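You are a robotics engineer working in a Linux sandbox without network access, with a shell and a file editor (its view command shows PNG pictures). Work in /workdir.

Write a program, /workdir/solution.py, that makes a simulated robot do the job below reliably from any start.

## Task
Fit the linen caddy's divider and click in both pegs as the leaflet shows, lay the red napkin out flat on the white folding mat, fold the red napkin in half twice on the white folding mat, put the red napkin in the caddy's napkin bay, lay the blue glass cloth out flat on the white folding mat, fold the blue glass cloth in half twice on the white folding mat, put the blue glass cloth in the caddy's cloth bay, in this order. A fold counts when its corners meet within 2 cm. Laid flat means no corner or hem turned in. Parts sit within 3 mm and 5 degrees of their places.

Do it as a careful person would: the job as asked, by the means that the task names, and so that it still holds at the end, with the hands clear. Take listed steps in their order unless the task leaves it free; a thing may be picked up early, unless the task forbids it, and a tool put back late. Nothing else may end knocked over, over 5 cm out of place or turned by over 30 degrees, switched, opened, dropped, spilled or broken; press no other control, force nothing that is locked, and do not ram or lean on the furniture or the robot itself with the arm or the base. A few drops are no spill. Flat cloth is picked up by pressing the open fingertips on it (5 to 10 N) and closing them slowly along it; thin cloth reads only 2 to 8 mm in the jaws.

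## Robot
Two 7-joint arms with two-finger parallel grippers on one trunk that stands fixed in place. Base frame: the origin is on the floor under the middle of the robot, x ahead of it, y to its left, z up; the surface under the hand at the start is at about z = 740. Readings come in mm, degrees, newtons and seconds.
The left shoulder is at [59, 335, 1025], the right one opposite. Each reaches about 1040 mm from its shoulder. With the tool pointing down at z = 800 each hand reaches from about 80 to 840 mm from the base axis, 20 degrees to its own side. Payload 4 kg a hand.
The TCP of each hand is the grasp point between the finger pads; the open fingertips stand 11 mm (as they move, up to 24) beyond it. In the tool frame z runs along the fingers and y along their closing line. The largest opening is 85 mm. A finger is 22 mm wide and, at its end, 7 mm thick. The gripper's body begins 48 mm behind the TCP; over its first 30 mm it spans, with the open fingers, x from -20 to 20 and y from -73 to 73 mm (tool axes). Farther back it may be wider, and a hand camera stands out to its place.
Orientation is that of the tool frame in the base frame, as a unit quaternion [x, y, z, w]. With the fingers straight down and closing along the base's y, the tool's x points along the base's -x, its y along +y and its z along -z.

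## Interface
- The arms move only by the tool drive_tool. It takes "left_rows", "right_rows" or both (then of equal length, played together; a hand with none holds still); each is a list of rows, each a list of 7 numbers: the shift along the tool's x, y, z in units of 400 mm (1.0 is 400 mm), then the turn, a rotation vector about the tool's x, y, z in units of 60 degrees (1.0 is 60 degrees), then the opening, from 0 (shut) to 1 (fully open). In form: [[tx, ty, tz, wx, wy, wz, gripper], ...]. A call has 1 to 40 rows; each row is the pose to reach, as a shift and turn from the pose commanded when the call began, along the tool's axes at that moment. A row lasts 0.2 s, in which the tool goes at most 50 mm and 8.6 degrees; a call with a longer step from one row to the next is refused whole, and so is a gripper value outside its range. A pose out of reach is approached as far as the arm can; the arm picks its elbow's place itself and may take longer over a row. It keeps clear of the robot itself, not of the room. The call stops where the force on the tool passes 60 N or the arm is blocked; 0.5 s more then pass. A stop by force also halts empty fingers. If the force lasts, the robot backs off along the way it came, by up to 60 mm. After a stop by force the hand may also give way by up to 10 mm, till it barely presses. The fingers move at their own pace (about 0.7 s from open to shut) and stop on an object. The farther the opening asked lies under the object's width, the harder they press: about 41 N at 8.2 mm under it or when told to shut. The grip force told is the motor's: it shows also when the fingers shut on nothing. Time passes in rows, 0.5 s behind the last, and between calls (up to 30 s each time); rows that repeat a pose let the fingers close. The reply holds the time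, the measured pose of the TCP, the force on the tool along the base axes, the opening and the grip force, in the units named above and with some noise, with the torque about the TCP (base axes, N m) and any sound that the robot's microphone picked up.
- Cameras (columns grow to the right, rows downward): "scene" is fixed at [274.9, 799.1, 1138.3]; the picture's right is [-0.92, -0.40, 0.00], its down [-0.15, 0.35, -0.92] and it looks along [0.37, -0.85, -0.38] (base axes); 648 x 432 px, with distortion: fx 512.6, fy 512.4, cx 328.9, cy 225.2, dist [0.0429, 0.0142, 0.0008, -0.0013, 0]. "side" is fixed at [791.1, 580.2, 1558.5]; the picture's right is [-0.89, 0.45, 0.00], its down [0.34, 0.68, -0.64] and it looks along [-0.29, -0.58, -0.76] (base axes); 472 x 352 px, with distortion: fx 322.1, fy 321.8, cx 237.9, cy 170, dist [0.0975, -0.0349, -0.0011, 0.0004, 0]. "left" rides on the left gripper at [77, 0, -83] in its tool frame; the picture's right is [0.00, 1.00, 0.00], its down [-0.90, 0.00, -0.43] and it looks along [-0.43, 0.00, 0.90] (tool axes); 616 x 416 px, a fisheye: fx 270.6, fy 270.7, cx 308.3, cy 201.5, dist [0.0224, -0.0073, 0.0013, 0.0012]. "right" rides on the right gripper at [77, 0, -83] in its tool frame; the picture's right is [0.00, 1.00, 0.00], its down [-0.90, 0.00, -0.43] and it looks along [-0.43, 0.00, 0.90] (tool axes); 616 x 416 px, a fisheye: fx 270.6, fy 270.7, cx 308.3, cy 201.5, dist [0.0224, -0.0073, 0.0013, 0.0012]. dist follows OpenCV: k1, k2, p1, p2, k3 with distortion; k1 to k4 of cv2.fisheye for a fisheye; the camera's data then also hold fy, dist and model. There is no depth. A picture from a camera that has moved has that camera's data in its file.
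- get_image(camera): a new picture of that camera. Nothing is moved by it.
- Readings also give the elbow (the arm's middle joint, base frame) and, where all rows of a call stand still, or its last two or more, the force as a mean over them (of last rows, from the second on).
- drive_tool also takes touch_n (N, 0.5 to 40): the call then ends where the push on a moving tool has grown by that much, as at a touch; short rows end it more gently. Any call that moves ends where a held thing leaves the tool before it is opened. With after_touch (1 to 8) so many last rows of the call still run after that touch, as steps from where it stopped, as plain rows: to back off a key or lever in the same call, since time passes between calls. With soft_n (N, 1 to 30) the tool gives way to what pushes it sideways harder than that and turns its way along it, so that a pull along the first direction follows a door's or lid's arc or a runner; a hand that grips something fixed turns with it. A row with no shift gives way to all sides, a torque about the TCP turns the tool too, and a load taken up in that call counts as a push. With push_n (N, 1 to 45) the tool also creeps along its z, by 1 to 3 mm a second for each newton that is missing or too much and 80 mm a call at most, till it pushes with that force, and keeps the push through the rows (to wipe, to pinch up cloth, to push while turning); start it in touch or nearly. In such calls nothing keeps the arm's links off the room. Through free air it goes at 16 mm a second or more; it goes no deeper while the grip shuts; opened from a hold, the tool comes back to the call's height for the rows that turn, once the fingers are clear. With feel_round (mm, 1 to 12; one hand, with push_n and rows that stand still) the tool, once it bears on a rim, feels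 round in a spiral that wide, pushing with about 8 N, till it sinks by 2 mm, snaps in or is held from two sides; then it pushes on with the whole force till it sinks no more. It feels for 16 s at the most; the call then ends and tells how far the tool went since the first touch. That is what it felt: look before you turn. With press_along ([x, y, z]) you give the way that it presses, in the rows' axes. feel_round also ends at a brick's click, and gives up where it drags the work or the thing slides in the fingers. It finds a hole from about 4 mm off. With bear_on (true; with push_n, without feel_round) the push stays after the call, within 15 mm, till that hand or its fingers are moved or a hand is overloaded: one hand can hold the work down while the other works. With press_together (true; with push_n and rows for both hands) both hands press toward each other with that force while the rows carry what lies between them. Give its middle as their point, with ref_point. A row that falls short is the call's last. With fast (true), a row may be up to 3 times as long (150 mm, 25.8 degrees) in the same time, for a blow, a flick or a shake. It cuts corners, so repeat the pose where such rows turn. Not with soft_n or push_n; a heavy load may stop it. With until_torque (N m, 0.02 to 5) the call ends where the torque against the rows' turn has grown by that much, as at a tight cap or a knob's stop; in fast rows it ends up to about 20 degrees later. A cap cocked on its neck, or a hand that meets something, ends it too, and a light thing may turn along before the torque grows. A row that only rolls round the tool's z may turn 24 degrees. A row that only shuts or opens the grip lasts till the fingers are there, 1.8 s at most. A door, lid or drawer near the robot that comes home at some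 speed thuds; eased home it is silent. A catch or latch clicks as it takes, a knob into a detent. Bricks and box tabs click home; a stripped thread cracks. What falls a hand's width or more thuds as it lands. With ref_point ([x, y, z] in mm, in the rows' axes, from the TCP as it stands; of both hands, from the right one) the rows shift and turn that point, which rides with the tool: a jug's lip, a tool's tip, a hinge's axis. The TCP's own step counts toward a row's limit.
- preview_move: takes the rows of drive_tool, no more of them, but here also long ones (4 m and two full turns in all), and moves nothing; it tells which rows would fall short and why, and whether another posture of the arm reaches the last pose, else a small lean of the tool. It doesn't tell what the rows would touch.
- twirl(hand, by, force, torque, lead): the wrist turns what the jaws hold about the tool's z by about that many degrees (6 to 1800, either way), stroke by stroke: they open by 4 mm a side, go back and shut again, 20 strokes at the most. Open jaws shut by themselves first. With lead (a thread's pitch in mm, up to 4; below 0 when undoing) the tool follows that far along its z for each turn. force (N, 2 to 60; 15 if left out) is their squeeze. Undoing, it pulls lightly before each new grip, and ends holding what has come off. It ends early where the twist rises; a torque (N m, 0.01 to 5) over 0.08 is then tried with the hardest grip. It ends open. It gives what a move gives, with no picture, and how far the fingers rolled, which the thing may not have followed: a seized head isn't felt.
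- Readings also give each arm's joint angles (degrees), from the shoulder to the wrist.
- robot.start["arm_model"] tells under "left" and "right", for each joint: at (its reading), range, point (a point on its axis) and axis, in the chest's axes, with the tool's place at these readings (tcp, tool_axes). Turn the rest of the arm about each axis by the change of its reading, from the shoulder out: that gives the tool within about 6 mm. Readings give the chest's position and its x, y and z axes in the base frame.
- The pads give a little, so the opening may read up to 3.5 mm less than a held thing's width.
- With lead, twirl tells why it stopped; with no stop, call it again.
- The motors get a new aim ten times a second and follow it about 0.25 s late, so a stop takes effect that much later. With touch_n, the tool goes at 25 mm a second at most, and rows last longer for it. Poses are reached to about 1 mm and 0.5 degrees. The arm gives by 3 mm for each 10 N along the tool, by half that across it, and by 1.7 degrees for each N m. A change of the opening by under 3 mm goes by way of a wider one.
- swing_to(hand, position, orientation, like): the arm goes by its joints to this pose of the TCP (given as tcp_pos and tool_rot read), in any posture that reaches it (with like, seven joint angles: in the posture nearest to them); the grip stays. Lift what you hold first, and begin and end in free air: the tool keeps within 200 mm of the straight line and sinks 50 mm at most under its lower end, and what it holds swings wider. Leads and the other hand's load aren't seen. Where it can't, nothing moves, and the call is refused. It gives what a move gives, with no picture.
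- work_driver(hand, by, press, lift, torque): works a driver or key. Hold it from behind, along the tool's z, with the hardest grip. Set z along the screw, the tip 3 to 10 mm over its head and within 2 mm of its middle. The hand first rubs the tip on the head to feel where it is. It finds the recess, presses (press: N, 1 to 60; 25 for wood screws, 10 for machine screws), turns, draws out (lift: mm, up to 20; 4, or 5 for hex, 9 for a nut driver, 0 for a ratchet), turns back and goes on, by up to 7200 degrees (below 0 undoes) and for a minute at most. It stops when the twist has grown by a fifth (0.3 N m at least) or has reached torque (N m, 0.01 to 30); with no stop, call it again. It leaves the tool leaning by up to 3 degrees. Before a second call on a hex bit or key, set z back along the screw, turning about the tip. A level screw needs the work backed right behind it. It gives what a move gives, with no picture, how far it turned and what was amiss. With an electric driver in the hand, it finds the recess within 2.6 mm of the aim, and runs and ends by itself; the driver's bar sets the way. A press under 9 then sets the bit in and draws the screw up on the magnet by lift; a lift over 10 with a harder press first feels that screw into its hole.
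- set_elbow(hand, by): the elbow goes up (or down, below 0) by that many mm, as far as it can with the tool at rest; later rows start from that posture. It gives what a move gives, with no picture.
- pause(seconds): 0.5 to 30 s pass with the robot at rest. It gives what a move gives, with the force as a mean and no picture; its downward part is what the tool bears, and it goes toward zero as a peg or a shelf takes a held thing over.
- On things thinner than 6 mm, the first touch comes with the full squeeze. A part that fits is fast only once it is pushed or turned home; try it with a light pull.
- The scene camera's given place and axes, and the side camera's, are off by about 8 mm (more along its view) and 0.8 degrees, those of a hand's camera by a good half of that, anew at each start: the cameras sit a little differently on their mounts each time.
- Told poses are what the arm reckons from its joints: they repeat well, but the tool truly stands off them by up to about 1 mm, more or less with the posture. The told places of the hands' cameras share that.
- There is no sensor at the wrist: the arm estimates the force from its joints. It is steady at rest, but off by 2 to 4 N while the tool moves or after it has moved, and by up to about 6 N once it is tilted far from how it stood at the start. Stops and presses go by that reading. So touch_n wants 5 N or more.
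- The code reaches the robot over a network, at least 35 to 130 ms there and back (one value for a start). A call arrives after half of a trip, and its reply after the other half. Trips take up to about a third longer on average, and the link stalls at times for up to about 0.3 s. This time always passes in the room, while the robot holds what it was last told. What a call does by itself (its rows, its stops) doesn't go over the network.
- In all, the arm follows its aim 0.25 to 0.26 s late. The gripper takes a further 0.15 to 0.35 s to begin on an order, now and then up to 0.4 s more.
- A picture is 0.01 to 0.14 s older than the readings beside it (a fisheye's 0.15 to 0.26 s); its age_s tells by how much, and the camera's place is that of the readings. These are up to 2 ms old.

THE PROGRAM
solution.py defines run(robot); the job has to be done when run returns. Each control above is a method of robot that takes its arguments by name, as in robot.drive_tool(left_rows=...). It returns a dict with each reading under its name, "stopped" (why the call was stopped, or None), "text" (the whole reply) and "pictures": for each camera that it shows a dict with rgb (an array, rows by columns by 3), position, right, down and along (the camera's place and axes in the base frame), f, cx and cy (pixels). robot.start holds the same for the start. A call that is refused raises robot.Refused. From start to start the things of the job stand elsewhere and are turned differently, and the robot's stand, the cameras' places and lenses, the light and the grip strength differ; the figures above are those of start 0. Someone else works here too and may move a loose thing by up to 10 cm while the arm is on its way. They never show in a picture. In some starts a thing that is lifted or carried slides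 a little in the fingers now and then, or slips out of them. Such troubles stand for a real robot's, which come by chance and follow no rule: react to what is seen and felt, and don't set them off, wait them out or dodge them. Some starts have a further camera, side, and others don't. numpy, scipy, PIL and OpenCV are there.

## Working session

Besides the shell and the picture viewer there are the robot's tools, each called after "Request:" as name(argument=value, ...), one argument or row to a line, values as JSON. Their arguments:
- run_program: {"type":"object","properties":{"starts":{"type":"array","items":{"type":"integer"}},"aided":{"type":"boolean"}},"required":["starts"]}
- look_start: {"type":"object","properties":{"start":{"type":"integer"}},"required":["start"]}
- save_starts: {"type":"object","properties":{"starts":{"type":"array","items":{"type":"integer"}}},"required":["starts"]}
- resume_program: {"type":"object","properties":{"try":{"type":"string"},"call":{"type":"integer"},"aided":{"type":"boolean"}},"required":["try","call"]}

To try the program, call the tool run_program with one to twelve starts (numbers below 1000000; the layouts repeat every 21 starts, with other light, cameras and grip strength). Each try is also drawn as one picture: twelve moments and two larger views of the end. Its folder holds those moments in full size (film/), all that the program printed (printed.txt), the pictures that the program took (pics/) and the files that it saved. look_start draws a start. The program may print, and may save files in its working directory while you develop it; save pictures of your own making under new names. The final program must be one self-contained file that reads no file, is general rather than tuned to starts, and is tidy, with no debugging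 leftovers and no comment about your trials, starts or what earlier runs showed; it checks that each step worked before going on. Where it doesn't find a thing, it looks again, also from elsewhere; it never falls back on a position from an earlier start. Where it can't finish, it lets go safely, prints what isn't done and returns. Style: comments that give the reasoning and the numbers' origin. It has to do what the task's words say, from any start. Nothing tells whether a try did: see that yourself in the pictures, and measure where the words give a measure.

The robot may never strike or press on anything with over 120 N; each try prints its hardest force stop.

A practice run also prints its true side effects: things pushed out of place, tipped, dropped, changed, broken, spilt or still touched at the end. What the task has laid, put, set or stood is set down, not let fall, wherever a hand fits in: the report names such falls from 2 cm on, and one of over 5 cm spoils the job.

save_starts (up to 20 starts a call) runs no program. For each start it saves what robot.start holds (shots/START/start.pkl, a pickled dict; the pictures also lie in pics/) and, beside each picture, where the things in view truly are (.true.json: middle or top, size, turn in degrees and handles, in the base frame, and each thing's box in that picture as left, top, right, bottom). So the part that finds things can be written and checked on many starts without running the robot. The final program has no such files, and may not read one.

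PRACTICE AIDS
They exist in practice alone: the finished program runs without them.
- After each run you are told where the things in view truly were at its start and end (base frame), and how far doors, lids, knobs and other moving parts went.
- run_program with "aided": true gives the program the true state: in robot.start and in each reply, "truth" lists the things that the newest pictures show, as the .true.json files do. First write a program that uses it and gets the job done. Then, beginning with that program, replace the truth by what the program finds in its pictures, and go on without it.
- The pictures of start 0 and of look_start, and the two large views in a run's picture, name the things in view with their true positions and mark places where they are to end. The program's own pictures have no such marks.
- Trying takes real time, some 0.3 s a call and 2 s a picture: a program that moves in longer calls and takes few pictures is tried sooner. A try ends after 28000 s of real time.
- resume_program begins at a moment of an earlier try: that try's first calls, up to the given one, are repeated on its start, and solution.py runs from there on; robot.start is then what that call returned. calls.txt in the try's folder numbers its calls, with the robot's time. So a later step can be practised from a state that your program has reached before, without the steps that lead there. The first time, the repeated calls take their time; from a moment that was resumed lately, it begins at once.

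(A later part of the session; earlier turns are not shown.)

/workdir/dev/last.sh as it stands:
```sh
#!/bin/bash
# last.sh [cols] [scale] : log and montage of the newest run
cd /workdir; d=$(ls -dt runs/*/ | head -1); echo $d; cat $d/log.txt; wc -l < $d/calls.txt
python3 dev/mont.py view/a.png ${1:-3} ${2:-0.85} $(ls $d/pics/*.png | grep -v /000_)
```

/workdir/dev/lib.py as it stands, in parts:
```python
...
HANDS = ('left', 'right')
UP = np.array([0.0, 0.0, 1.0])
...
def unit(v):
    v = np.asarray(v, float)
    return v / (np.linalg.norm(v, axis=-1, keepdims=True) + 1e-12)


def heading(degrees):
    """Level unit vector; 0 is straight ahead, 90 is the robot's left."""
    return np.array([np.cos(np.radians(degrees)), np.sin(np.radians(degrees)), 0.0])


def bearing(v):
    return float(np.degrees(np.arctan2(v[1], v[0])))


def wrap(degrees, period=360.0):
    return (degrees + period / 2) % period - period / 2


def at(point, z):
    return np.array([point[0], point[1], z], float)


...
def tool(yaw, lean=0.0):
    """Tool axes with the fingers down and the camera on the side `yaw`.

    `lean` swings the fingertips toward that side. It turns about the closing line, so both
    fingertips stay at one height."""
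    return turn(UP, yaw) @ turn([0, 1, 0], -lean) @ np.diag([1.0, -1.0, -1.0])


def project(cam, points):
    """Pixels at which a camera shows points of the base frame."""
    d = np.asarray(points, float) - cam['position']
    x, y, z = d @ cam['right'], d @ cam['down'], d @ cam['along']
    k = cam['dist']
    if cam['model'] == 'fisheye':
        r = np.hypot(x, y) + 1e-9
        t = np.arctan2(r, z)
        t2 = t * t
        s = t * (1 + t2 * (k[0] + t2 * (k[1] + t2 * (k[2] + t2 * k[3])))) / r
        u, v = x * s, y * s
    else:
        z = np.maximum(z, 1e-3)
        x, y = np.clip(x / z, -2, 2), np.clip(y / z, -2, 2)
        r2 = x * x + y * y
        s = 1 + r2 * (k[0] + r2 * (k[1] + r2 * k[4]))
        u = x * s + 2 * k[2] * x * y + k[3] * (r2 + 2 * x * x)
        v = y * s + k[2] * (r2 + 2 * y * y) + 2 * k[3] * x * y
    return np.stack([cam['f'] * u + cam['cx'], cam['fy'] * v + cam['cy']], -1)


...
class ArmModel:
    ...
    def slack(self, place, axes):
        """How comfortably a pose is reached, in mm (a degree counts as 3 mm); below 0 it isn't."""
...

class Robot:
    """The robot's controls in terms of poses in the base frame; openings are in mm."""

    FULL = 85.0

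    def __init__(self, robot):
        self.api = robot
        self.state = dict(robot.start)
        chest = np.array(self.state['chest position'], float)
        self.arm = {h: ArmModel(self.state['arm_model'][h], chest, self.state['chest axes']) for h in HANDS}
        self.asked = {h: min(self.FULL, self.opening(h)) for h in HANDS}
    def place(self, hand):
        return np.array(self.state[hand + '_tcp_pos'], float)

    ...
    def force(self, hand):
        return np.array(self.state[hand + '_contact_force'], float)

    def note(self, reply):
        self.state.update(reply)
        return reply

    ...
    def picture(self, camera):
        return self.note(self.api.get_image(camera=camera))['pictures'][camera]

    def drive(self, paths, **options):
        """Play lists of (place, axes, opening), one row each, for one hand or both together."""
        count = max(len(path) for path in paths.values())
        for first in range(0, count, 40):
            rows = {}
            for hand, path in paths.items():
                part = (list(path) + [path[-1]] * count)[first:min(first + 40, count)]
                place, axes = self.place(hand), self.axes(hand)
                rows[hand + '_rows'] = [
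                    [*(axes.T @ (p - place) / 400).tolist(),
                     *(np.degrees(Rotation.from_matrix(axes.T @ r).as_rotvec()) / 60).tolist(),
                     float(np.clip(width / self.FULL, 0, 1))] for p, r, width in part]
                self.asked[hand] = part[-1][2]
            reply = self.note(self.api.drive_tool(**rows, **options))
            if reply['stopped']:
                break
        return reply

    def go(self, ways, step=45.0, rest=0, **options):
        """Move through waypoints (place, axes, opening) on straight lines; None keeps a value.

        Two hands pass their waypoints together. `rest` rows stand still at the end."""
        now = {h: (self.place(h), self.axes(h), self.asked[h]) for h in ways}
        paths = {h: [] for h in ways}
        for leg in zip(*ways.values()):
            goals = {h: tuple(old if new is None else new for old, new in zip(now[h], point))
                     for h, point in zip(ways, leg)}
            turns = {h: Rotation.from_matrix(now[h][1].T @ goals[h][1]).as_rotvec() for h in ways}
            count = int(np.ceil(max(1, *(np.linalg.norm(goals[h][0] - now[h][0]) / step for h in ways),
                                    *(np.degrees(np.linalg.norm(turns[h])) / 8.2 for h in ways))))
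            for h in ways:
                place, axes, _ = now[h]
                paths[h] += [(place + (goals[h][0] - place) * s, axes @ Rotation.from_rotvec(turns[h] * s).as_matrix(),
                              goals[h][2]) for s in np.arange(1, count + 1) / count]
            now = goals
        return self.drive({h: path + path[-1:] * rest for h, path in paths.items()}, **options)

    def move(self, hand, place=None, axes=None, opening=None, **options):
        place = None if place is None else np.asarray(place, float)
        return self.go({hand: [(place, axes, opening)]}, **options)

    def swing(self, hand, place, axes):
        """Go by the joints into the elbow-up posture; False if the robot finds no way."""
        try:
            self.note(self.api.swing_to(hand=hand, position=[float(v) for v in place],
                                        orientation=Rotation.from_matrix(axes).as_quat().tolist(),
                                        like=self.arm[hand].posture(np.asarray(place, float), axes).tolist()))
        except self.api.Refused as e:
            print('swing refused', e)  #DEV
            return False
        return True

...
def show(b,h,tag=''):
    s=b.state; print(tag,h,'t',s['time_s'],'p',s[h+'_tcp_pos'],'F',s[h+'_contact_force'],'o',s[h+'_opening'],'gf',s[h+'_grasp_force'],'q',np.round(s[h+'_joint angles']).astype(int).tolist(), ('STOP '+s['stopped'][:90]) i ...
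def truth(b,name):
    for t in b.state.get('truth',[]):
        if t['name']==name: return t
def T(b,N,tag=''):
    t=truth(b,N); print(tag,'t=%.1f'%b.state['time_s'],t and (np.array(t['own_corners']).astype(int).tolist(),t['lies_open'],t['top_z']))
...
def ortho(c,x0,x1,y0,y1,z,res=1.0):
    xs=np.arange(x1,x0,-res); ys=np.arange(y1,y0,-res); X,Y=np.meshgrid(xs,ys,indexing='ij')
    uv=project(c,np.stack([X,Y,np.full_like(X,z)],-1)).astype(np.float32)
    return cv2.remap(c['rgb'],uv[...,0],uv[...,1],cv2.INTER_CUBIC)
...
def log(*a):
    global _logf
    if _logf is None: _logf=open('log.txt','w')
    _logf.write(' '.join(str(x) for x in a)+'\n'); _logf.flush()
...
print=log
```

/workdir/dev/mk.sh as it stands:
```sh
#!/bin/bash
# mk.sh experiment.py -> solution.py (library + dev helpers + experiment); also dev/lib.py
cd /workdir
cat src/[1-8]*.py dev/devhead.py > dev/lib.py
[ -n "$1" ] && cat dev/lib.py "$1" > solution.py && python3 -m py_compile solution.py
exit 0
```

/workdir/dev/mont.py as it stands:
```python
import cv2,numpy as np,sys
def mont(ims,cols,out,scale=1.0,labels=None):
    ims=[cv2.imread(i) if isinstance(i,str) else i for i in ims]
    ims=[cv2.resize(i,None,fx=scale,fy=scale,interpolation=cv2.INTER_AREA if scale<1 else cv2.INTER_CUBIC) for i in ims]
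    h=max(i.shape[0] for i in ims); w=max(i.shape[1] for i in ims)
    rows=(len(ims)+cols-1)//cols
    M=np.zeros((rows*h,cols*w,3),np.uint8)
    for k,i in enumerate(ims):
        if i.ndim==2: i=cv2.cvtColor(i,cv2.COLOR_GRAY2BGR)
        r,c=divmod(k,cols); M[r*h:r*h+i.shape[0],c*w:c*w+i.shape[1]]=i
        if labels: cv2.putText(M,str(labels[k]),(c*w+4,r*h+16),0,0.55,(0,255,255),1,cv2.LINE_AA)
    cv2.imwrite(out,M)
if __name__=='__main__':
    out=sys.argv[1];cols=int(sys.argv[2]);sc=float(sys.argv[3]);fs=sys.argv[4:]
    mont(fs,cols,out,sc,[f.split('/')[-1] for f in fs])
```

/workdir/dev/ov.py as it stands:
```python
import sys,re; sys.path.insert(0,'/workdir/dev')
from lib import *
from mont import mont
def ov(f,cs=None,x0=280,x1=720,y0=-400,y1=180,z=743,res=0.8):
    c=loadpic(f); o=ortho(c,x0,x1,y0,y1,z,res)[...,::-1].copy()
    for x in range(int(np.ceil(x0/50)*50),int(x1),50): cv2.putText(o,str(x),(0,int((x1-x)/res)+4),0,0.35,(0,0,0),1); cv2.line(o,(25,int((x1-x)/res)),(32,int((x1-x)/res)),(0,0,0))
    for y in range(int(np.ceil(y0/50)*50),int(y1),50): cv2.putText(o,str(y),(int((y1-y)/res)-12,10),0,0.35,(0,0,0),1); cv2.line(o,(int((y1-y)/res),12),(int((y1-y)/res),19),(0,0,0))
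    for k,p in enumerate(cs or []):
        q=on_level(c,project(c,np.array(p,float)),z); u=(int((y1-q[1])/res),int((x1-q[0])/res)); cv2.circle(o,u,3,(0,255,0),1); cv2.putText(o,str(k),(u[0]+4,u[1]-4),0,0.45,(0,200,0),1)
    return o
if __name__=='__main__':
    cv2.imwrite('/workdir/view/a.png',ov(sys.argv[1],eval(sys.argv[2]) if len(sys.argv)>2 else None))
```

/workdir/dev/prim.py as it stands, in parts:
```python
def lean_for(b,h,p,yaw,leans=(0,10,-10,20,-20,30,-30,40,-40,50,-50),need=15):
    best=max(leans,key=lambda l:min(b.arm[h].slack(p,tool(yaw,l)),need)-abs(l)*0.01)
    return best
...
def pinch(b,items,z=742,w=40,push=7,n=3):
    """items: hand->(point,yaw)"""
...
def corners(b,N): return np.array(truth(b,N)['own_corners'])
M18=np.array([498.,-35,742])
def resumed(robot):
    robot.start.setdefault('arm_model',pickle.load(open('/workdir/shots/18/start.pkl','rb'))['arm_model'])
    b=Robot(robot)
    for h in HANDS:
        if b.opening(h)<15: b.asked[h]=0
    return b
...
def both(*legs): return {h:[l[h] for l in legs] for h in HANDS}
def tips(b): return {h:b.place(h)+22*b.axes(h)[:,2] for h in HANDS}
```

View /workdir/view/a.png

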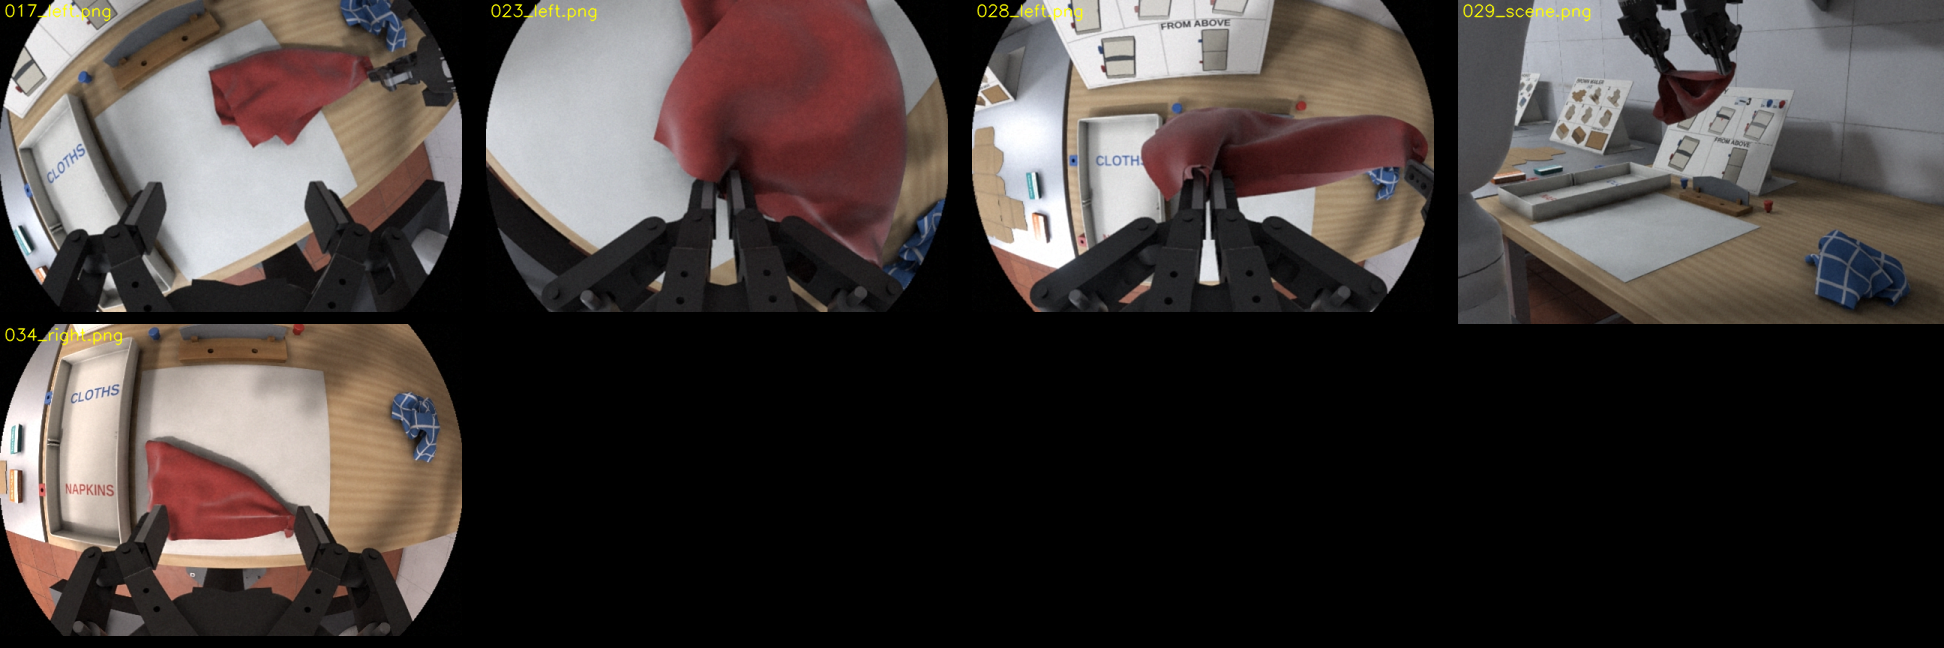

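```bash
cd /workdir; cat >> dev/prim.py <<'E'
def cmask(c,kind,m,res=1.5,z=743):
    x0,x1,y0,y1=m[0]-200,m[0]+260,m[1]-560,m[1]+200
    o=cv2.GaussianBlur(ortho(c,x0,x1,y0,y1,z,res),(0,0),0.8).astype(float)+4
    r,g,bl=o[...,0],o[...,1],o[...,2]
    k=(r>1.55*g)&(g<1.25*bl) if kind=='red' else (bl>1.35*r)
    k=cv2.morphologyEx(k.astype(np.uint8),cv2.MORPH_CLOSE,cv2.getStructuringElement(2,(9,9)))
    lab,n=ndimage.label(k); k=ndimage.binary_fill_holes(lab==1+np.argmax(np.bincount(lab.ravel())[1:]))
    i,j=np.nonzero(k); return np.c_[x1-i*res,y1-j*res]
def exposed(pts,c,res=1.5):
    out=[]
    for p in c:
        d=np.linalg.norm(pts-p[:2],axis=1); near=pts[d<40]
        f=len(near)*res*res/(np.pi*1600); u=unit(near.mean(0)-p[:2]) if len(near) else np.array([1.,0])
        out.append((f,bearing(u)))
    return out
def best_yaw(b,h,p,yaws):
    return max(yaws,key=lambda y:min(b.arm[h].slack(at(p,766),tool(y,lean_for(b,h,at(p,766),y))),15)-abs(wrap(y))*0.01)
E
cat > dev/e7.py <<'E'
def run(robot):
    t0=time.time()
    b=Robot(robot); m=np.array(truth(b,'white folding mat')['top']); h='right'
    blue=abs(truth(b,'caddy divider')['centre'][0]-738)<2
    N,kind=('blue glass cloth','blue') if blue else ('red napkin','red')
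    b.swing(h,at(m+[0,-330,0],1030),tool(0,12))
    if blue:
        pinch(b,{h:(np.array([450,-330,0]),0)},w=70,z=748) if False else None
    last=None
    for it in range(5):
        c=b.picture(h); T(b,N,'LOOK%d'%it); cs=corners(b,N); pts=cmask(c,kind,m); ex=exposed(pts,cs); print(np.array(ex)*[100,1],'area',len(pts)*2.25)
        if it==4: break
        k=int(np.argmin([e[0]+(1 if e[0]<0.03 else 0) for e in ex])); u=ex[k][1]; p=cs[k]+heading(u)*11
        yaw=best_yaw(b,h,p,[u+90,u-90]); print('corner',k,'yaw',yaw)
        pinch(b,{h:(p,yaw)},w=26,n=2,z=742 if p[1]>m[1]-175 else 740)
        y2=(-60,30,75,-20)[it]; x=m[0]+(60 if blue and it==0 else -30)
        ys=m[1]-(260 if blue else 300)
        b.go({h:[(b.place(h)+UP*250,None,None),(np.array([x,ys,1185]),tool(y2,20),None)]},rest=5); show(b,h); T(b,N,'hang')
        b.go({h:[(np.array([x,ys+30,1150]),None,None),(np.array([x,ys+140,1075]),None,None),(np.array([m[0],m[1]+110,810]),tool(y2,lean_for(b,h,at(m+[0,150,0],780),y2)),None),(np.array([m[0],m[1]+150,780]),None,None)]},step=35); show(b,h)
        b.go({h:[(None,None,30)]*2+[(b.place(h)+UP*40,None,30),(at(m+[-40,-60,0],1010),tool(0,12),85)]},rest=1)
    print(time.time()-t0)
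E
cat dev/prim.py dev/e7.py > /tmp/e.py; dev/mk.sh /tmp/e.py
```

```text
(no output)
```

Request:
run_program(
  starts=[18,2],
  aided=true,
)

```text
start 18: the program crashed; ended at 47 s after 19 calls; force stops 0; side effects: none; picture: runs/010_start18/film.png
truly, at the start (base frame, mm): caddy divider middle [725.0, -35.0, 779.0], turned -90.0 degrees; red marker peg middle [755.0, -163.0, 754.0], turned 36.0 degrees; blue marker peg middle [746.0, 119.0, 754.0], turned -7.0 degrees; red napkin middle [448.0, -328.0, 759.0], its own corners [[470.0, -340.0, 741.0], [373.0, -248.0, 741.0], [367.0, -292.0, 741.0], [442.0, -376.0, 741.0]], 25% lying open; white folding mat top [498.0, -35.0, 742.0], turned 90.0 degrees; caddy's napkin bay top [439.0, 253.0, 744.0], turned 90.0 degrees; blue glass cloth middle [591.0, -462.0, 762.0], its own corners [[521.0, -461.0, 743.0], [561.0, -524.0, 741.0], [643.0, -514.0, 741.0], [577.0, -440.0, 741.0]], 23% lying open; caddy's cloth bay top [635.0, 253.0, 744.0], turned 90.0 degrees; linen caddy middle [537.0, 266.0, 760.0], turned 0.0 degrees; parts holder middle [708.0, -35.0, 754.0], turned -90.0 degrees
truly, at the end (base frame, mm): caddy divider middle [725.0, -35.0, 779.0], turned -90.0 degrees; red marker peg middle [755.0, -163.0, 754.0], turned 36.0 degrees; blue marker peg middle [746.0, 119.0, 754.0], turned -7.0 degrees; red napkin middle [514.0, -120.0, 754.0], its own corners [[427.0, -160.0, 756.0], [559.0, -268.0, 741.0], [473.0, -176.0, 744.0], [544.0, 37.0, 749.0]], 38% lying open; white folding mat top [498.0, -35.0, 742.0], turned 90.0 degrees; caddy's napkin bay top [439.0, 253.0, 744.0], turned 90.0 degrees; blue glass cloth middle [591.0, -462.0, 762.0], its own corners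 [[521.0, -461.0, 743.0], [561.0, -524.0, 741.0], [643.0, -514.0, 741.0], [577.0, -440.0, 741.0]], 23% lying open; caddy's cloth bay top [635.0, 253.0, 744.0], turned 90.0 degrees; parts holder middle [708.0, -35.0, 754.0], turned -90.0 degrees; linen caddy middle [537.0, 266.0, 760.0], turned 0.0 degrees
Traceback (most recent call last):
  File "solution.py", line 327, in run
    pinch(b,{h:(p,yaw)},w=26,n=2,z=742 if p[1]>m[1]-175 else 740)
    ~~~~~^^^^^^^^^^^^^^^^^^^^^^^^^^^^^^^^^^^^^^^^^^^^^^^^^^^^^^^^
  File "solution.py", line 280, in pinch
    b.move(h,p-UP*10,R,step=4,touch_n=6); show(b,h,'touch')
    ~~~~~~^^^^^^^^^^^^^^^^^^^^^^^^^^^^^^
  File "solution.py", line 231, in move
    return self.go({hand: [(place, axes, opening)]}, **options)
           ~~~~~~~^^^^^^^^^^^^^^^^^^^^^^^^^^^^^^^^^^^^^^^^^^^^^
  File "solution.py", line 227, in go
    return self.drive({h: path + path[-1:] * rest for h, path in paths.items()}, **options)
           ~~~~~~~~~~^^^^^^^^^^^^^^^^^^^^^^^^^^^^^^^^^^^^^^^^^^^^^^^^^^^^^^^^^^^^^^^^^^^^^^
  File "solution.py", line 205, in drive
    reply = self.note(self.api.drive_tool(**rows, **options))
                      ~~~~~~~~~~~~~~~~~~~^^^^^^^^^^^^^^^^^^^
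Refused: row 1 steps farther than a row can; nothing moved

start 2: the program ran to its end; ended at 93 s after 30 calls; force stops 0; side effects: none; picture: runs/010_start2/film.png
truly, at the start (base frame, mm): caddy divider middle [738.0, -37.0, 779.0], turned -89.0 degrees; red marker peg middle [790.0, 111.0, 754.0], turned -141.0 degrees; blue marker peg middle [710.0, 88.0, 754.0], turned 102.0 degrees; red napkin middle [448.0, -328.0, 759.0], its own corners [[470.0, -340.0, 741.0], [372.0, -248.0, 741.0], [367.0, -292.0, 741.0], [442.0, -377.0, 741.0]], 25% lying open; white folding mat top [497.0, -35.0, 742.0], turned 90.0 degrees; caddy's napkin bay top [439.0, 253.0, 744.0], turned 90.0 degrees; blue glass cloth middle [591.0, -462.0, 762.0], its own corners [[521.0, -461.0, 743.0], [560.0, -524.0, 741.0], [642.0, -514.0, 741.0], [577.0, -440.0, 741.0]], 23% lying open; caddy's cloth bay top [635.0, 253.0, 744.0], turned 90.0 degrees; descaler carton middle [439.0, 540.0, 749.0], turned -4.0 degrees; brown mailer right inner wall middle [462.0, 652.0, 741.0], turned to 0.0 degrees (shut 90.0, open 0.0); brown mailer right wall top middle [462.0, 689.0, 741.0], turned to 0.0 degrees (shut 90.0, open 0.0); test strip case middle [564.0, 545.0, 748.0], turned 5.0 degrees; brown mailer right outer wall middle [462.0, 727.0, 741.0], turned to -0.0 degrees (shut 90.0, open 0.0); brown mailer right front ear middle [375.0, 741.0, 741.0], turned to -0.0 degrees (shut 90.0, open 0.0); brown mailer right back ear middle [549.0, 741.0, 741.0], turned to 0.0 degrees (shut 90.0, open 0.0); brown mailer right lid wing middle [637.0, 747.0, 741.0], turned to 0.0 degrees (shut 90.0, open 0.0)
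truly, at the end (base frame, mm): caddy divider middle [738.0, -37.0, 779.0], turned -89.0 degrees; red marker peg middle [790.0, 111.0, 754.0], turned -141.0 degrees; blue marker peg middle [710.0, 88.0, 754.0], turned 102.0 degrees; red napkin middle [451.0, -325.0, 754.0], its own corners [[470.0, -340.0, 741.0], [372.0, -252.0, 741.0], [362.0, -293.0, 741.0], [442.0, -376.0, 741.0]], 28% lying open; white folding mat top [497.0, -35.0, 742.0], turned 90.0 degrees; caddy's napkin bay top [439.0, 253.0, 744.0], turned 90.0 degrees; blue glass cloth middle [455.0, -44.0, 750.0], its own corners [[464.0, -235.0, 750.0], [488.0, -103.0, 743.0], [515.0, 137.0, 752.0], [503.0, -66.0, 743.0]], 35% lying open; caddy's cloth bay top [635.0, 253.0, 744.0], turned 90.0 degrees; descaler carton middle [439.0, 540.0, 749.0], turned -4.0 degrees; brown mailer right inner wall middle [462.0, 652.0, 741.0], turned to 0.0 degrees (shut 90.0, open 0.0); brown mailer right wall top middle [462.0, 689.0, 741.0], turned to 0.0 degrees (shut 90.0, open 0.0); test strip case middle [564.0, 545.0, 748.0], turned 5.0 degrees; parts holder middle [721.0, -37.0, 754.0], turned -89.0 degrees; brown mailer right outer wall middle [462.0, 727.0, 741.0], turned to -0.0 degrees (shut 90.0, open 0.0); brown mailer right front ear middle [375.0, 741.0, 741.0], turned to -0.0 degrees (shut 90.0, open 0.0); brown mailer right back ear middle [549.0, 741.0, 741.0], turned to 0.0 degrees (shut 90.0, open 0.0)
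truly, parts that move: brown mailer right inner wall turns from 90 (shut) to 0 (open) degrees: 0 at the start, 0 to 0 on the way, 0 at the end; brown mailer right wall top turns from 90 (shut) to 0 (open) degrees: 0 at the start, 0 to 0 on the way, 0 at the end; brown mailer right outer wall turns from 90 (shut) to 0 (open) degrees: -0 at the start, -0 to -0 on the way, -0 at the end; brown mailer right front ear turns from 90 (shut) to 0 (open) degrees: -0 at the start, -0 to -0 on the way, -0 at the end; brown mailer right back ear turns from 90 (shut) to 0 (open) degrees: 0 at the start, 0 to 0 on the way, 0 at the end; brown mailer right lid wing turns from 90 (shut) to 0 (open) degrees: 0 at the start, 0 to 0 on the way, 0 at the end
```

```bash
cd /workdir; cat > dev/looks.py <<'E'
import sys,glob; sys.path.insert(0,'/workdir/dev')
from ov import *
ims=[]
for d in sys.argv[1:]:
    L=[l for l in open(d+'/log.txt') if l.startswith('LOOK')]
    fs=[f for f in sorted(glob.glob(d+'/pics/*.png')) if '/000_' not in f]
    for l,f in zip(L,fs):
        cs=eval(l[l.index('('):])[0]; m=np.mean(cs,0)
        ims.append(ov(f,cs,m[0]-190,m[0]+190,m[1]-230,m[1]+230,res=1.2))
mont(ims,5,'/workdir/view/a.png')
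E
cat runs/010_start*/log.txt | cut -c1-130 | grep -v '^touch'; python3 dev/looks.py runs/010_start*
```

```text
LOOK0 t=7.4 ([[470, -340, 741], [373, -248, 741], [367, -292, 741], [442, -376, 741]], 0.25, 813.0)
[[100.  -90. ]
 [ 12.7 -19.4]
 [ 24.  -36. ]
 [ 83.7 109.9]] area 19329.75
corner 1 yaw 70.56692464001458
pinched right t 14.4 p [384.6, -251.3, 765.7] F [-0.9, -0.1, 8.0] o 1.4 gf 26.2 q [7, 34, -9, 128, 17, 19, 40] 
 right t 20.6 p [468.5, -336.6, 1182.5] F [1.2, 0.1, 0.4] o 1.4 gf 25.9 q [2, 8, -13, 77, 21, 90, -74] 
hang t=20.6 ([[462, -364, 894], [475, -346, 1160], [506, -303, 926], [496, -404, 803]], 0.15, 1171.0)
 right t 23.4 p [480.0, -80.2, 962.3] F [1.3, -0.6, -1.1] o 1.4 gf 25.2 q [24, 31, -21, 84, 23, 71, -111] 
LOOK1 t=26.8 ([[472, -202, 746], [470, 2, 743], [467, -106, 743], [485, -320, 741]], 0.41, 792.0)
[[  99.6 -135. ]
 [  20.1  -55.2]
 [  95.8  -54.6]
 [  18.    91.1]] area 32458.5
corner 3 yaw 1.0591069175002445
pinched right t 34.1 p [485.5, -308.0, 765.4] F [0.8, 1.6, 7.0] o 1.4 gf 25.5 q [-15, 44, -26, 110, 33, 34, -31] 
 right t 38.0 p [469.0, -333.9, 1182.1] F [0.3, 0.2, -0.1] o 1.4 gf 26.1 q [-56, 4, -49, 82, -9, 79, 37] 
hang t=38.0 ([[444, -350, 914], [527, -286, 775], [479, -344, 880], [477, -330, 1160]], 0.15, 1169.0)
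 right t 41.2 p [486.4, -29.2, 911.7] F [0.5, -1.1, 0.8] o 1.4 gf 25.4 q [10, 37, -41, 91, 32, 56, -31] 
LOOK2 t=43.9 ([[427, -160, 756], [559, -268, 741], [473, -176, 744], [544, 37, 749]], 0.38, 786.0)
[[  29.    18.8]
 [  29.8   84.5]
 [  68.    57.8]
 [  27.9 -105.5]] area 29054.25
corner 3 yaw -15.54728551447792
LOOK0 t=8.8 ([[521, -461, 743], [560, -524, 741], [642, -514, 741], [577, -440, 741]], 0.23, 821.0)
[[ 67.3 -29.1]
 [ 46.3  55.8]
 [ 47.  140.3]
 [ 91.9 -45. ]] area 18114.75
corner 1 yaw -34.22180877186445
pinched right t 19.1 p [568.5, -514.5, 767.3] F [-0.3, 0.0, 7.3] o 2.8 gf 4.8 q [-15, 49, 10, 86, -10, 46, -6] 
 right t 23.2 p [556.2, -294.2, 1180.3] F [-1.6, -0.1, -1.1] o 1.8 gf 45.1 q [26, 21, 17, 59, 13, 93, -69] 
hang t=23.2 ([[535, -273, 1117], [534, -273, 958], [579, -309, 821], [501, -266, 905]], 0.12, 1164.0)
 right t 27.6 p [497.7, 113.4, 778.4] F [-0.9, -1.1, -0.2] o 1.8 gf 45.0 q [48, 57, 5, 64, -5, 59, -102] 
LOOK1 t=30.9 ([[485, 115, 747], [520, -53, 744], [546, -193, 744], [500, -61, 743]], 0.39, 767.0)
[[70.9 14.2]
 [99.6 21.5]
 [20.5 90.6]
 [80.5 -6.3]] area 32472.0
corner 2 yaw 0.555349700939999
pinched right t 40.8 p [545.7, -179.8, 767.5] F [-2.5, 1.4, 8.4] o 0.0 gf 36.1 q [14, 46, -4, 93, 4, 41, -20] 
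 right t 44.6 p [465.2, -294.2, 1181.2] F [-1.2, -0.7, -0.9] o 0.0 gf 36.8 q [-7, 0, -4, 85, -11, 78, 34] 
hang t=44.6 ([[485, 115, 747], [520, -54, 744], [546, -193, 744], [500, -61, 743]], 0.39, 767.0)
 right t 49.0 p [499.0, 114.6, 778.5] F [-1.1, -0.6, -0.3] o 0.0 gf 35.8 q [39, 59, -14, 63, 14, 60, -24] 
LOOK2 t=52.3 ([[482, 117, 747], [520, -53, 744], [546, -192, 744], [500, -61, 743]], 0.4, 767.0)
[[ 69.3  14.3]
 [100.   90. ]
 [ 22.6  92.7]
 [ 82.4  -5.8]] area 32681.25
corner 2 yaw 2.6754266560290176
pinched right t 62.2 p [545.7, -178.3, 767.6] F [-1.9, 1.7, 6.1] o 1.8 gf 44.7 q [13, 46, -7, 93, 7, 40, -20] 
 right t 67.0 p [467.9, -293.9, 1181.9] F [-0.9, -0.2, -0.3] o 1.8 gf 45.1 q [-24, 11, -18, 73, -16, 93, 80] 
hang t=67.0 ([[406, -305, 761], [483, -325, 866], [473, -288, 1163], [516, -322, 906]], 0.11, 1164.0)
 right t 71.3 p [499.4, 113.1, 778.3] F [-0.7, -1.3, -0.5] o 1.8 gf 45.3 q [40, 58, -13, 64, 13, 59, 22] 
LOOK3 t=75.2 ([[461, -270, 757], [505, -126, 743], [460, -133, 1008], [478, -92, 754]], 0.19, 1010.0)
[[  15.6   62.3]
 [  54.1 -165. ]
 [ 100.   -90. ]
 [  48.7 -110.4]] area 25454.25
corner 0 yaw -27.70545274035672
pinched right t 81.9 p [468.0, -260.1, 768.9] F [-0.6, -1.4, 6.9] o 2.8 gf 44.5 q [15, 38, 8, 113, -10, 28, -28] 
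 right t 85.5 p [469.3, -292.2, 1181.9] F [-1.1, -0.8, -1.5] o 2.4 gf 45.3 q [23, 1, 10, 84, 11, 79, -33] 
hang t=85.5 ([[454, -337, 796], [485, -292, 892], [475, -299, 1163], [506, -311, 929]], 0.09, 1173.0)
 right t 89.9 p [498.1, 114.1, 779.0] F [-1.2, -0.3, 0.2] o 2.4 gf 44.7 q [44, 57, -4, 64, 4, 58, -68] 
LOOK4 t=93.0 ([[464, -235, 750], [488, -103, 743], [515, 137, 752], [503, -66, 743]], 0.35, 764.0)
[[  18.5   74.8]
 [  72.9 -175.6]
 [  14.4 -168.1]
 [  45.4 -174.1]] area 28703.25
221.99026036262512
```

View /workdir/view/a.png

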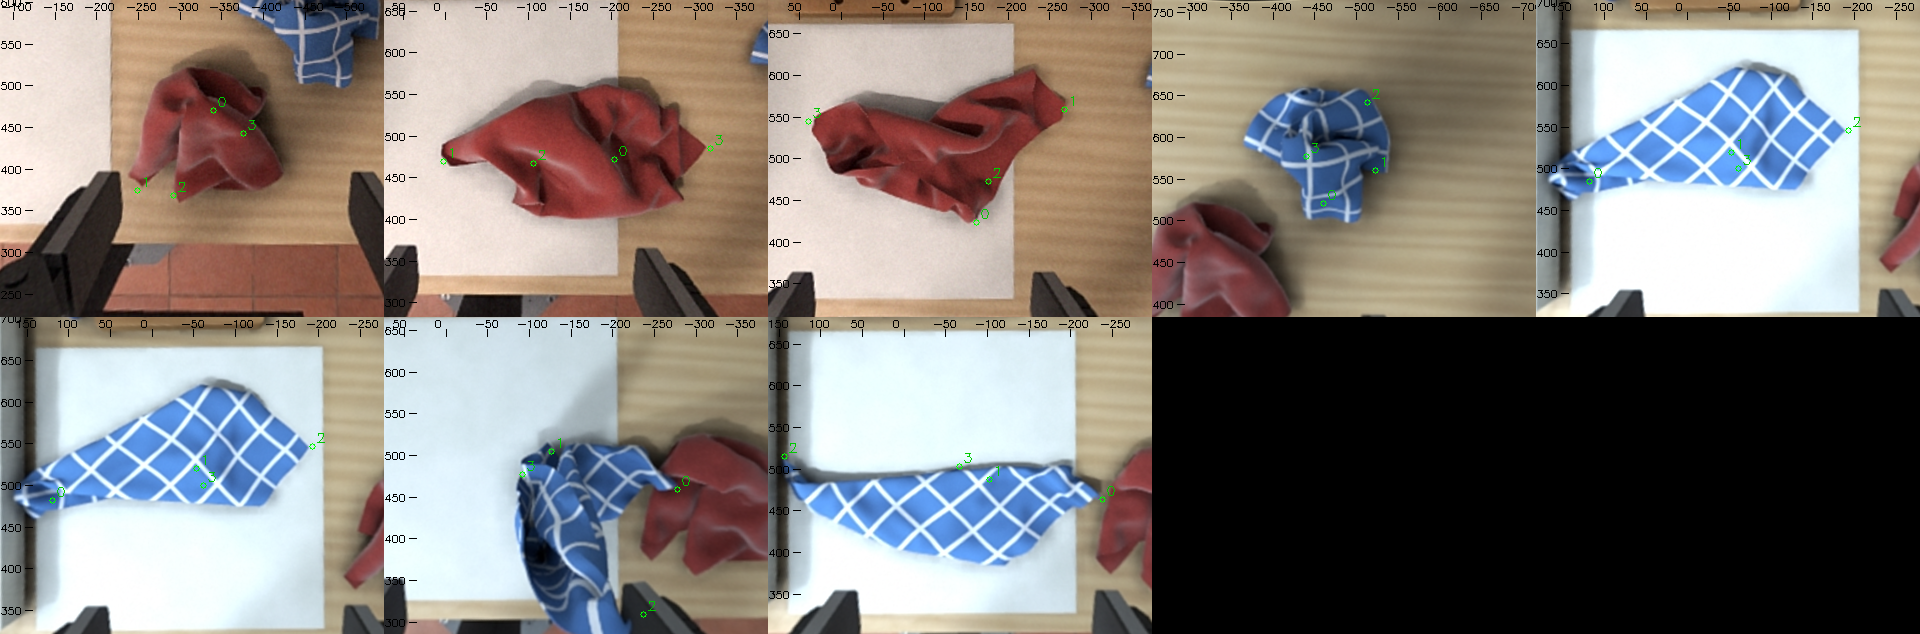

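```bash
cd /workdir
python3 - <<'E'
import re
s=open('/workdir/src/10_geometry.py').read()
s=s.replace('''def project(cam''','''def leaning(yaw, lean):
    """Like tool(), with the fingertips swung along a level vector whose length is in degrees."""
    return Rotation.from_rotvec(np.radians(np.cross(lean, UP))).as_matrix() @ tool(yaw)


def yaw_and_lean(axes):
    """The inverse of leaning()."""
    level = at(axes[:, 2], 0)
    lean = unit(level) * np.degrees(np.arctan2(np.linalg.norm(level), -axes[2, 2]))
    return bearing(Rotation.from_rotvec(np.radians(np.cross(UP, lean))).apply(axes[:, 0])), lean


def project(cam''',1)
open('/workdir/src/10_geometry.py','w').write(s)
s=open('/workdir/src/20_motion.py').read()
s=s.replace('''

class Robot:''','''
    def outward(self, place):
        return unit(at(np.asarray(place) - self.shoulder, 0))

    def unwound(self, yaw, place):
        """A yaw as the last joint has to reach it: its dead zone is with the camera toward the shoulder."""
        way = bearing(self.outward(place))
        return way + wrap(yaw - way)

    def easy(self, point, yaw, ahead=0.0, liked=0.0):
        """The pose nearest to upright that brings the spot `ahead` of the TCP to a point with room to spare."""
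        def pose(lean):
            axes = leaning(yaw, lean * self.outward(point))
            return point - ahead * axes[:, 2], axes
        return pose(max(np.arange(-45, 66, 3.0), key=lambda a: min(self.slack(*pose(a)), 25) - 0.1 * abs(a - liked)))


class Robot:''',1)
a=s.index("            turns = {h: Rotation.from_matrix(now"); b=s.index("            now = goals")
s=s[:a]+'''            count = 1
            while True:
                legs = {h: self.between(h, now[h], goals[h], count) for h in ways}
                excess = max(self.longest_row(now[h], legs[h], step) for h in ways)
                if excess <= 1:
                    break
                count = int(np.ceil(count * excess))
            for h in ways:
                paths[h] += legs[h]
'''+s[b:]
s=s.replace('''    def go(self, ways''','''    def between(self, hand, start, goal, count):
        """Rows from one pose to the next; the yaw goes the way round that the last joint allows."""
        (yaw0, lean0), (yaw1, lean1) = yaw_and_lean(start[1]), yaw_and_lean(goal[1])
        if abs(wrap(yaw1 - yaw0)) < 30:
            yaw1 = yaw0 + wrap(yaw1 - yaw0)
        else:
            yaw0, yaw1 = self.arm[hand].unwound(yaw0, start[0]), self.arm[hand].unwound(yaw1, goal[0])
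        return [(start[0] + (goal[0] - start[0]) * s, leaning(yaw0 + (yaw1 - yaw0) * s, lean0 + (lean1 - lean0) * s),
                 goal[2]) for s in np.arange(1, count + 1) / count]

    @staticmethod
    def longest_row(start, rows, step):
        """The longest of these rows as a share of what a row may be (8.6 degrees, less a margin)."""
        return max(max(np.linalg.norm(b[0] - a[0]) / step, np.degrees(Rotation.from_matrix(a[1].T @ b[1]).magnitude()) / 8.2)
                   for a, b in zip([start] + rows, rows))

    def go(self, ways''',1)
a=s.index("        count = max(len(path) for path"); b=s.index("    def between")
s=s[:a]+'''        count = max(len(path) for path in paths.values())
        rows = {}
        for hand, path in paths.items():
            place, axes = self.place(hand), self.axes(hand)
            rows[hand + '_rows'] = [
                [*(axes.T @ (p - place) / 400).tolist(),
                 *(np.degrees(Rotation.from_matrix(axes.T @ r).as_rotvec()) / 60).tolist(),
                 float(np.clip(width / self.FULL, 0, 1))] for p, r, width in (list(path) + [path[-1]] * count)[:count]]
            self.asked[hand] = path[-1][2]
        reply = self.note(self.api.drive_tool(**rows, **options))
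        reply['short'] = any('out of reach' in key for key in reply)
        if reply['short']: print('SHORT', [v for k, v in reply.items() if 'out of reach' in k])  #DEV
        return reply

'''+s[b:]
a=s.index("        now = {h: (self.place(h)"); b=s.index("    def move(self")
s=s[:a]+'''        now = {h: (self.place(h), self.axes(h), self.asked[h]) for h in ways}
        legs = []
        for leg in zip(*ways.values()):
            now = {h: tuple(old if new is None else new for old, new in zip(now[h], point))
                   for h, point in zip(ways, leg)}
            legs.append(now)
        while True:
            now = first = {h: (self.place(h), self.axes(h), self.asked[h]) for h in ways}
            rows = []
            for index, goals in enumerate(legs):
                count = 1
                while True:
                    part = {h: self.between(h, now[h], goals[h], count) for h in ways}
                    excess = max(self.longest_row(now[h], part[h], step) for h in ways)
                    if excess <= 1:
                        break
                    count = int(np.ceil(count * excess))
                rows += [(index, {h: part[h][k] for h in ways}) for k in range(count)]
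                now = goals
            rows += rows[-1:] * rest
            # A call has 40 rows at most, and a turn vector is unique only below 180 degrees.
            count = next((k for k, (_, row) in enumerate(rows[:40]) if any(
                Rotation.from_matrix(first[h][1].T @ row[h][1]).magnitude() > np.radians(170) for h in ways)), 40)
            reply = self.drive({h: [row[h] for _, row in rows[:count]] for h in ways}, **options)
            if count >= len(rows) or reply['stopped'] or reply['short']:
                return reply
            legs = legs[rows[count][0]:]

'''+s[b:]
open('/workdir/src/20_motion.py','w').write(s)
E
cat > dev/prim2.py <<'E'
def ez(b,h,tip,yaw,g=None,liked=0): return (*b.arm[h].easy(np.array(tip,float),yaw,22,liked),g)
def yawof(b,h): return yaw_and_lean(b.axes(h))[0]
def pick_yaw(b,h,p,close,spread=0):
    ys=[wrap(close+s+d) for s in (90,-90) for d in np.linspace(-spread,spread,5)]
    out=bearing(b.arm[h].outward(p))
    def sc(y):
        l=lean_for(b,h,at(p,766),y); return min(b.arm[h].slack(at(p,766),tool(y,l)),15)-abs(l)*0.2-abs(wrap(y-out))*0.03-abs(wrap(y-90-close,180))*0.1
    return max(ys,key=sc)
def stretch(b,c,z,yaws,g0,gmax):
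    def at_gap(g): return {h:[ez(b,h,at(c+[0,s*g/2,0],z),yaws[h])] for h,s in (('left',1),('right',-1))}
    b.go(at_gap(g0),rest=2); T(b,b.N,'lifted')
    g=g0; f0=b.force('right')[1]-b.force('left')[1]
    while g<gmax:
        g+=12; b.go(at_gap(g),rest=0); f=(b.force('right')[1]-b.force('left')[1]-f0)/2
        if f>3: break
    t=tips(b); print('gap',g,'f %.1f'%f,np.linalg.norm(t['left']-t['right']).round()); T(b,b.N,'stretched')
    return g-max(0,f)*1.2
def lay2(b,c,g,yaws,way,x0,x1,hang):
    def leg(x,z): return {h:ez(b,h,np.array([x,c[1]+s*g/2,z]),yaws[h]) for h,s in (('left',1),('right',-1))}
    b.go(both(leg(x0,742+hang+15),leg(x0+way*70,742+hang-35),leg(x1-way*45,800),leg(x1,756)),step=35); T(b,b.N,'laid')
def release(b,hs):
    b.go({h:[(None,None,30)]*2+[(b.place(h)+UP*50,None,30)] for h in hs})
def look(b,m,tag):
    b.go({'left':[(np.array([430,330,1030.]),tool(0,15),85)],'right':[(at(m+[-40,-40,0],1010),tool(0,12),85)]},rest=1); c=b.picture('right'); T(b,b.N,'LOOK'+tag); return c
E
grep -n "" runs/010_start2/calls.txt | sed -n 7,10p
cat > dev/e8.py <<'E'
def run(robot):
    t0=time.time()
    b=resumed(robot); b.N=N='blue glass cloth'; m=M18
    b.swing('left',np.array([430,330,1030.]),tool(0,15))
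    A=np.array([546,-193,742.]); pA=A+heading(90)*13; pP=np.array([487,125,742.])
    y={'left':pick_yaw(b,'left',pP,0),'right':pick_yaw(b,'right',pA,90)}; print(y)
    pinch(b,{'left':(pP,y['left']),'right':(pA,y['right'])},w=30,n=2)
    c=m+[150,-30,0]
    b.go({h:[(b.place(h)+UP*100,None,None)] for h in HANDS})
    g=stretch(b,c,1020,y,300,420); b.picture('scene')
    lay2(b,c,g,y,-1,m[0]+170,m[0]-140,260); release(b,HANDS); look(b,m,'a'); print(time.time()-t0)
E
cat dev/prim.py dev/prim2.py dev/e8.py > /tmp/e.py; dev/mk.sh /tmp/e.py
```

```text
7:7 27.6 s drive_tool
8:8 30.9 s drive_tool
9:9 31.0 s get_image
10:10 33.0 s drive_tool
```

Request:
resume_program(
  try="010_start2",
  call=9,
  aided=true,
)

```text
start 2: the program ran to its end; ended at 74 s after 23 calls; force stops 0; side effects: none; picture: runs/011_start2/film.png
truly, at the start (base frame, mm): caddy divider middle [738.0, -37.0, 779.0], turned -89.0 degrees; red marker peg middle [790.0, 111.0, 754.0], turned -141.0 degrees; blue marker peg middle [710.0, 88.0, 754.0], turned 102.0 degrees; red napkin middle [448.0, -328.0, 759.0], its own corners [[470.0, -340.0, 741.0], [372.0, -248.0, 741.0], [367.0, -292.0, 741.0], [442.0, -377.0, 741.0]], 25% lying open; white folding mat top [497.0, -35.0, 742.0], turned 90.0 degrees; caddy's napkin bay top [439.0, 253.0, 744.0], turned 90.0 degrees; blue glass cloth middle [591.0, -462.0, 762.0], its own corners [[521.0, -461.0, 743.0], [560.0, -524.0, 741.0], [642.0, -514.0, 741.0], [577.0, -440.0, 741.0]], 23% lying open; caddy's cloth bay top [635.0, 253.0, 744.0], turned 90.0 degrees; descaler carton middle [439.0, 540.0, 749.0], turned -4.0 degrees; brown mailer right inner wall middle [462.0, 652.0, 741.0], turned to 0.0 degrees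 (shut 90.0, open 0.0); brown mailer right wall top middle [462.0, 689.0, 741.0], turned to 0.0 degrees (shut 90.0, open 0.0); test strip case middle [564.0, 545.0, 748.0], turned 5.0 degrees; brown mailer right outer wall middle [462.0, 727.0, 741.0], turned to -0.0 degrees (shut 90.0, open 0.0); brown mailer right front ear middle [375.0, 741.0, 741.0], turned to -0.0 degrees (shut 90.0, open 0.0); brown mailer right back ear middle [549.0, 741.0, 741.0], turned to 0.0 degrees (shut 90.0, open 0.0); brown mailer right lid wing middle [637.0, 747.0, 741.0], turned to 0.0 degrees (shut 90.0, open 0.0)
truly, at the end (base frame, mm): caddy divider middle [738.0, -37.0, 779.0], turned -89.0 degrees; red marker peg middle [790.0, 111.0, 754.0], turned -141.0 degrees; blue marker peg middle [710.0, 88.0, 754.0], turned 102.0 degrees; red napkin middle [448.0, -328.0, 759.0], its own corners [[470.0, -340.0, 741.0], [372.0, -248.0, 741.0], [367.0, -292.0, 741.0], [442.0, -377.0, 741.0]], 25% lying open; white folding mat top [497.0, -35.0, 742.0], turned 90.0 degrees; caddy's napkin bay top [439.0, 253.0, 744.0], turned 90.0 degrees; blue glass cloth middle [509.0, 129.0, 760.0], its own corners [[319.0, 135.0, 761.0], [533.0, 51.0, 743.0], [631.0, 33.0, 758.0], [575.0, 136.0, 766.0]], 41% lying open; caddy's cloth bay top [635.0, 253.0, 744.0], turned 90.0 degrees; linen caddy middle [537.0, 266.0, 760.0], turned 0.0 degrees; descaler carton middle [439.0, 540.0, 749.0], turned -4.0 degrees; parts holder middle [721.0, -37.0, 754.0], turned -89.0 degrees; test strip case middle [564.0, 545.0, 748.0], turned 5.0 degrees; brown mailer right inner wall middle [462.0, 652.0, 741.0], turned to 0.0 degrees (shut 90.0, open 0.0)
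truly, parts that move: brown mailer right inner wall turns from 90 (shut) to 0 (open) degrees: 0 at the start, 0 to 0 on the way, 0 at the end; brown mailer right wall top turns from 90 (shut) to 0 (open) degrees: 0 at the start, 0 to 0 on the way, 0 at the end; brown mailer right outer wall turns from 90 (shut) to 0 (open) degrees: -0 at the start, -0 to -0 on the way, -0 at the end; brown mailer right front ear turns from 90 (shut) to 0 (open) degrees: -0 at the start, -0 to -0 on the way, -0 at the end; brown mailer right back ear turns from 90 (shut) to 0 (open) degrees: 0 at the start, 0 to 0 on the way, 0 at the end; brown mailer right lid wing turns from 90 (shut) to 0 (open) degrees: 0 at the start, 0 to 0 on the way, 0 at the end
```

```bash
cd /workdir; dev/last.sh 4 0.9
```

```text
runs/011_start2/
{'left': np.float64(-90.0), 'right': np.float64(0.0)}
touch left t 43.2 p [486.7, 125.2, 769.1] F [-0.8, -0.1, 2.5] o 30.4 gf 0.0 q [14, 45, -18, 100, 21, 38, 46] STOP stopped in row 4 (left hand): the force on the tool changed by as much as was asked; the c
pinched left t 49.9 p [488.1, 124.9, 769.9] F [0.6, 0.8, 5.9] o 5.9 gf 9.1 q [14, 45, -18, 100, 21, 38, 46] 
touch right t 51.3 p [545.9, -179.4, 767.2] F [-0.6, -0.6, 1.2] o 29.7 gf 0.1 q [15, 46, -4, 93, 4, 41, -21] STOP stopped in row 4 (right hand): the force on the tool changed by as much as was asked; the 
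pinched right t 54.0 p [546.4, -176.5, 767.8] F [-2.1, 3.2, 7.6] o 0.3 gf 44.8 q [15, 47, -4, 93, 4, 41, -21] 
lifted t=57.5 ([[647, 73, 1011], [603, 36, 855], [591, -21, 752], [596, 143, 763]], 0.17, 1025.0)
gap 420 f 1.1 419.0
stretched t=65.2 ([[647, 131, 1018], [643, 77, 861], [628, 26, 752], [596, 153, 769]], 0.18, 1033.0)
laid t=68.6 ([[363, 124, 753], [535, 51, 743], [630, 31, 752], [587, 152, 744]], 0.38, 798.0)
LOOKa t=74.4 ([[319, 135, 761], [533, 51, 743], [631, 33, 758], [575, 136, 766]], 0.41, 791.0)
79.58376097679138
32
```

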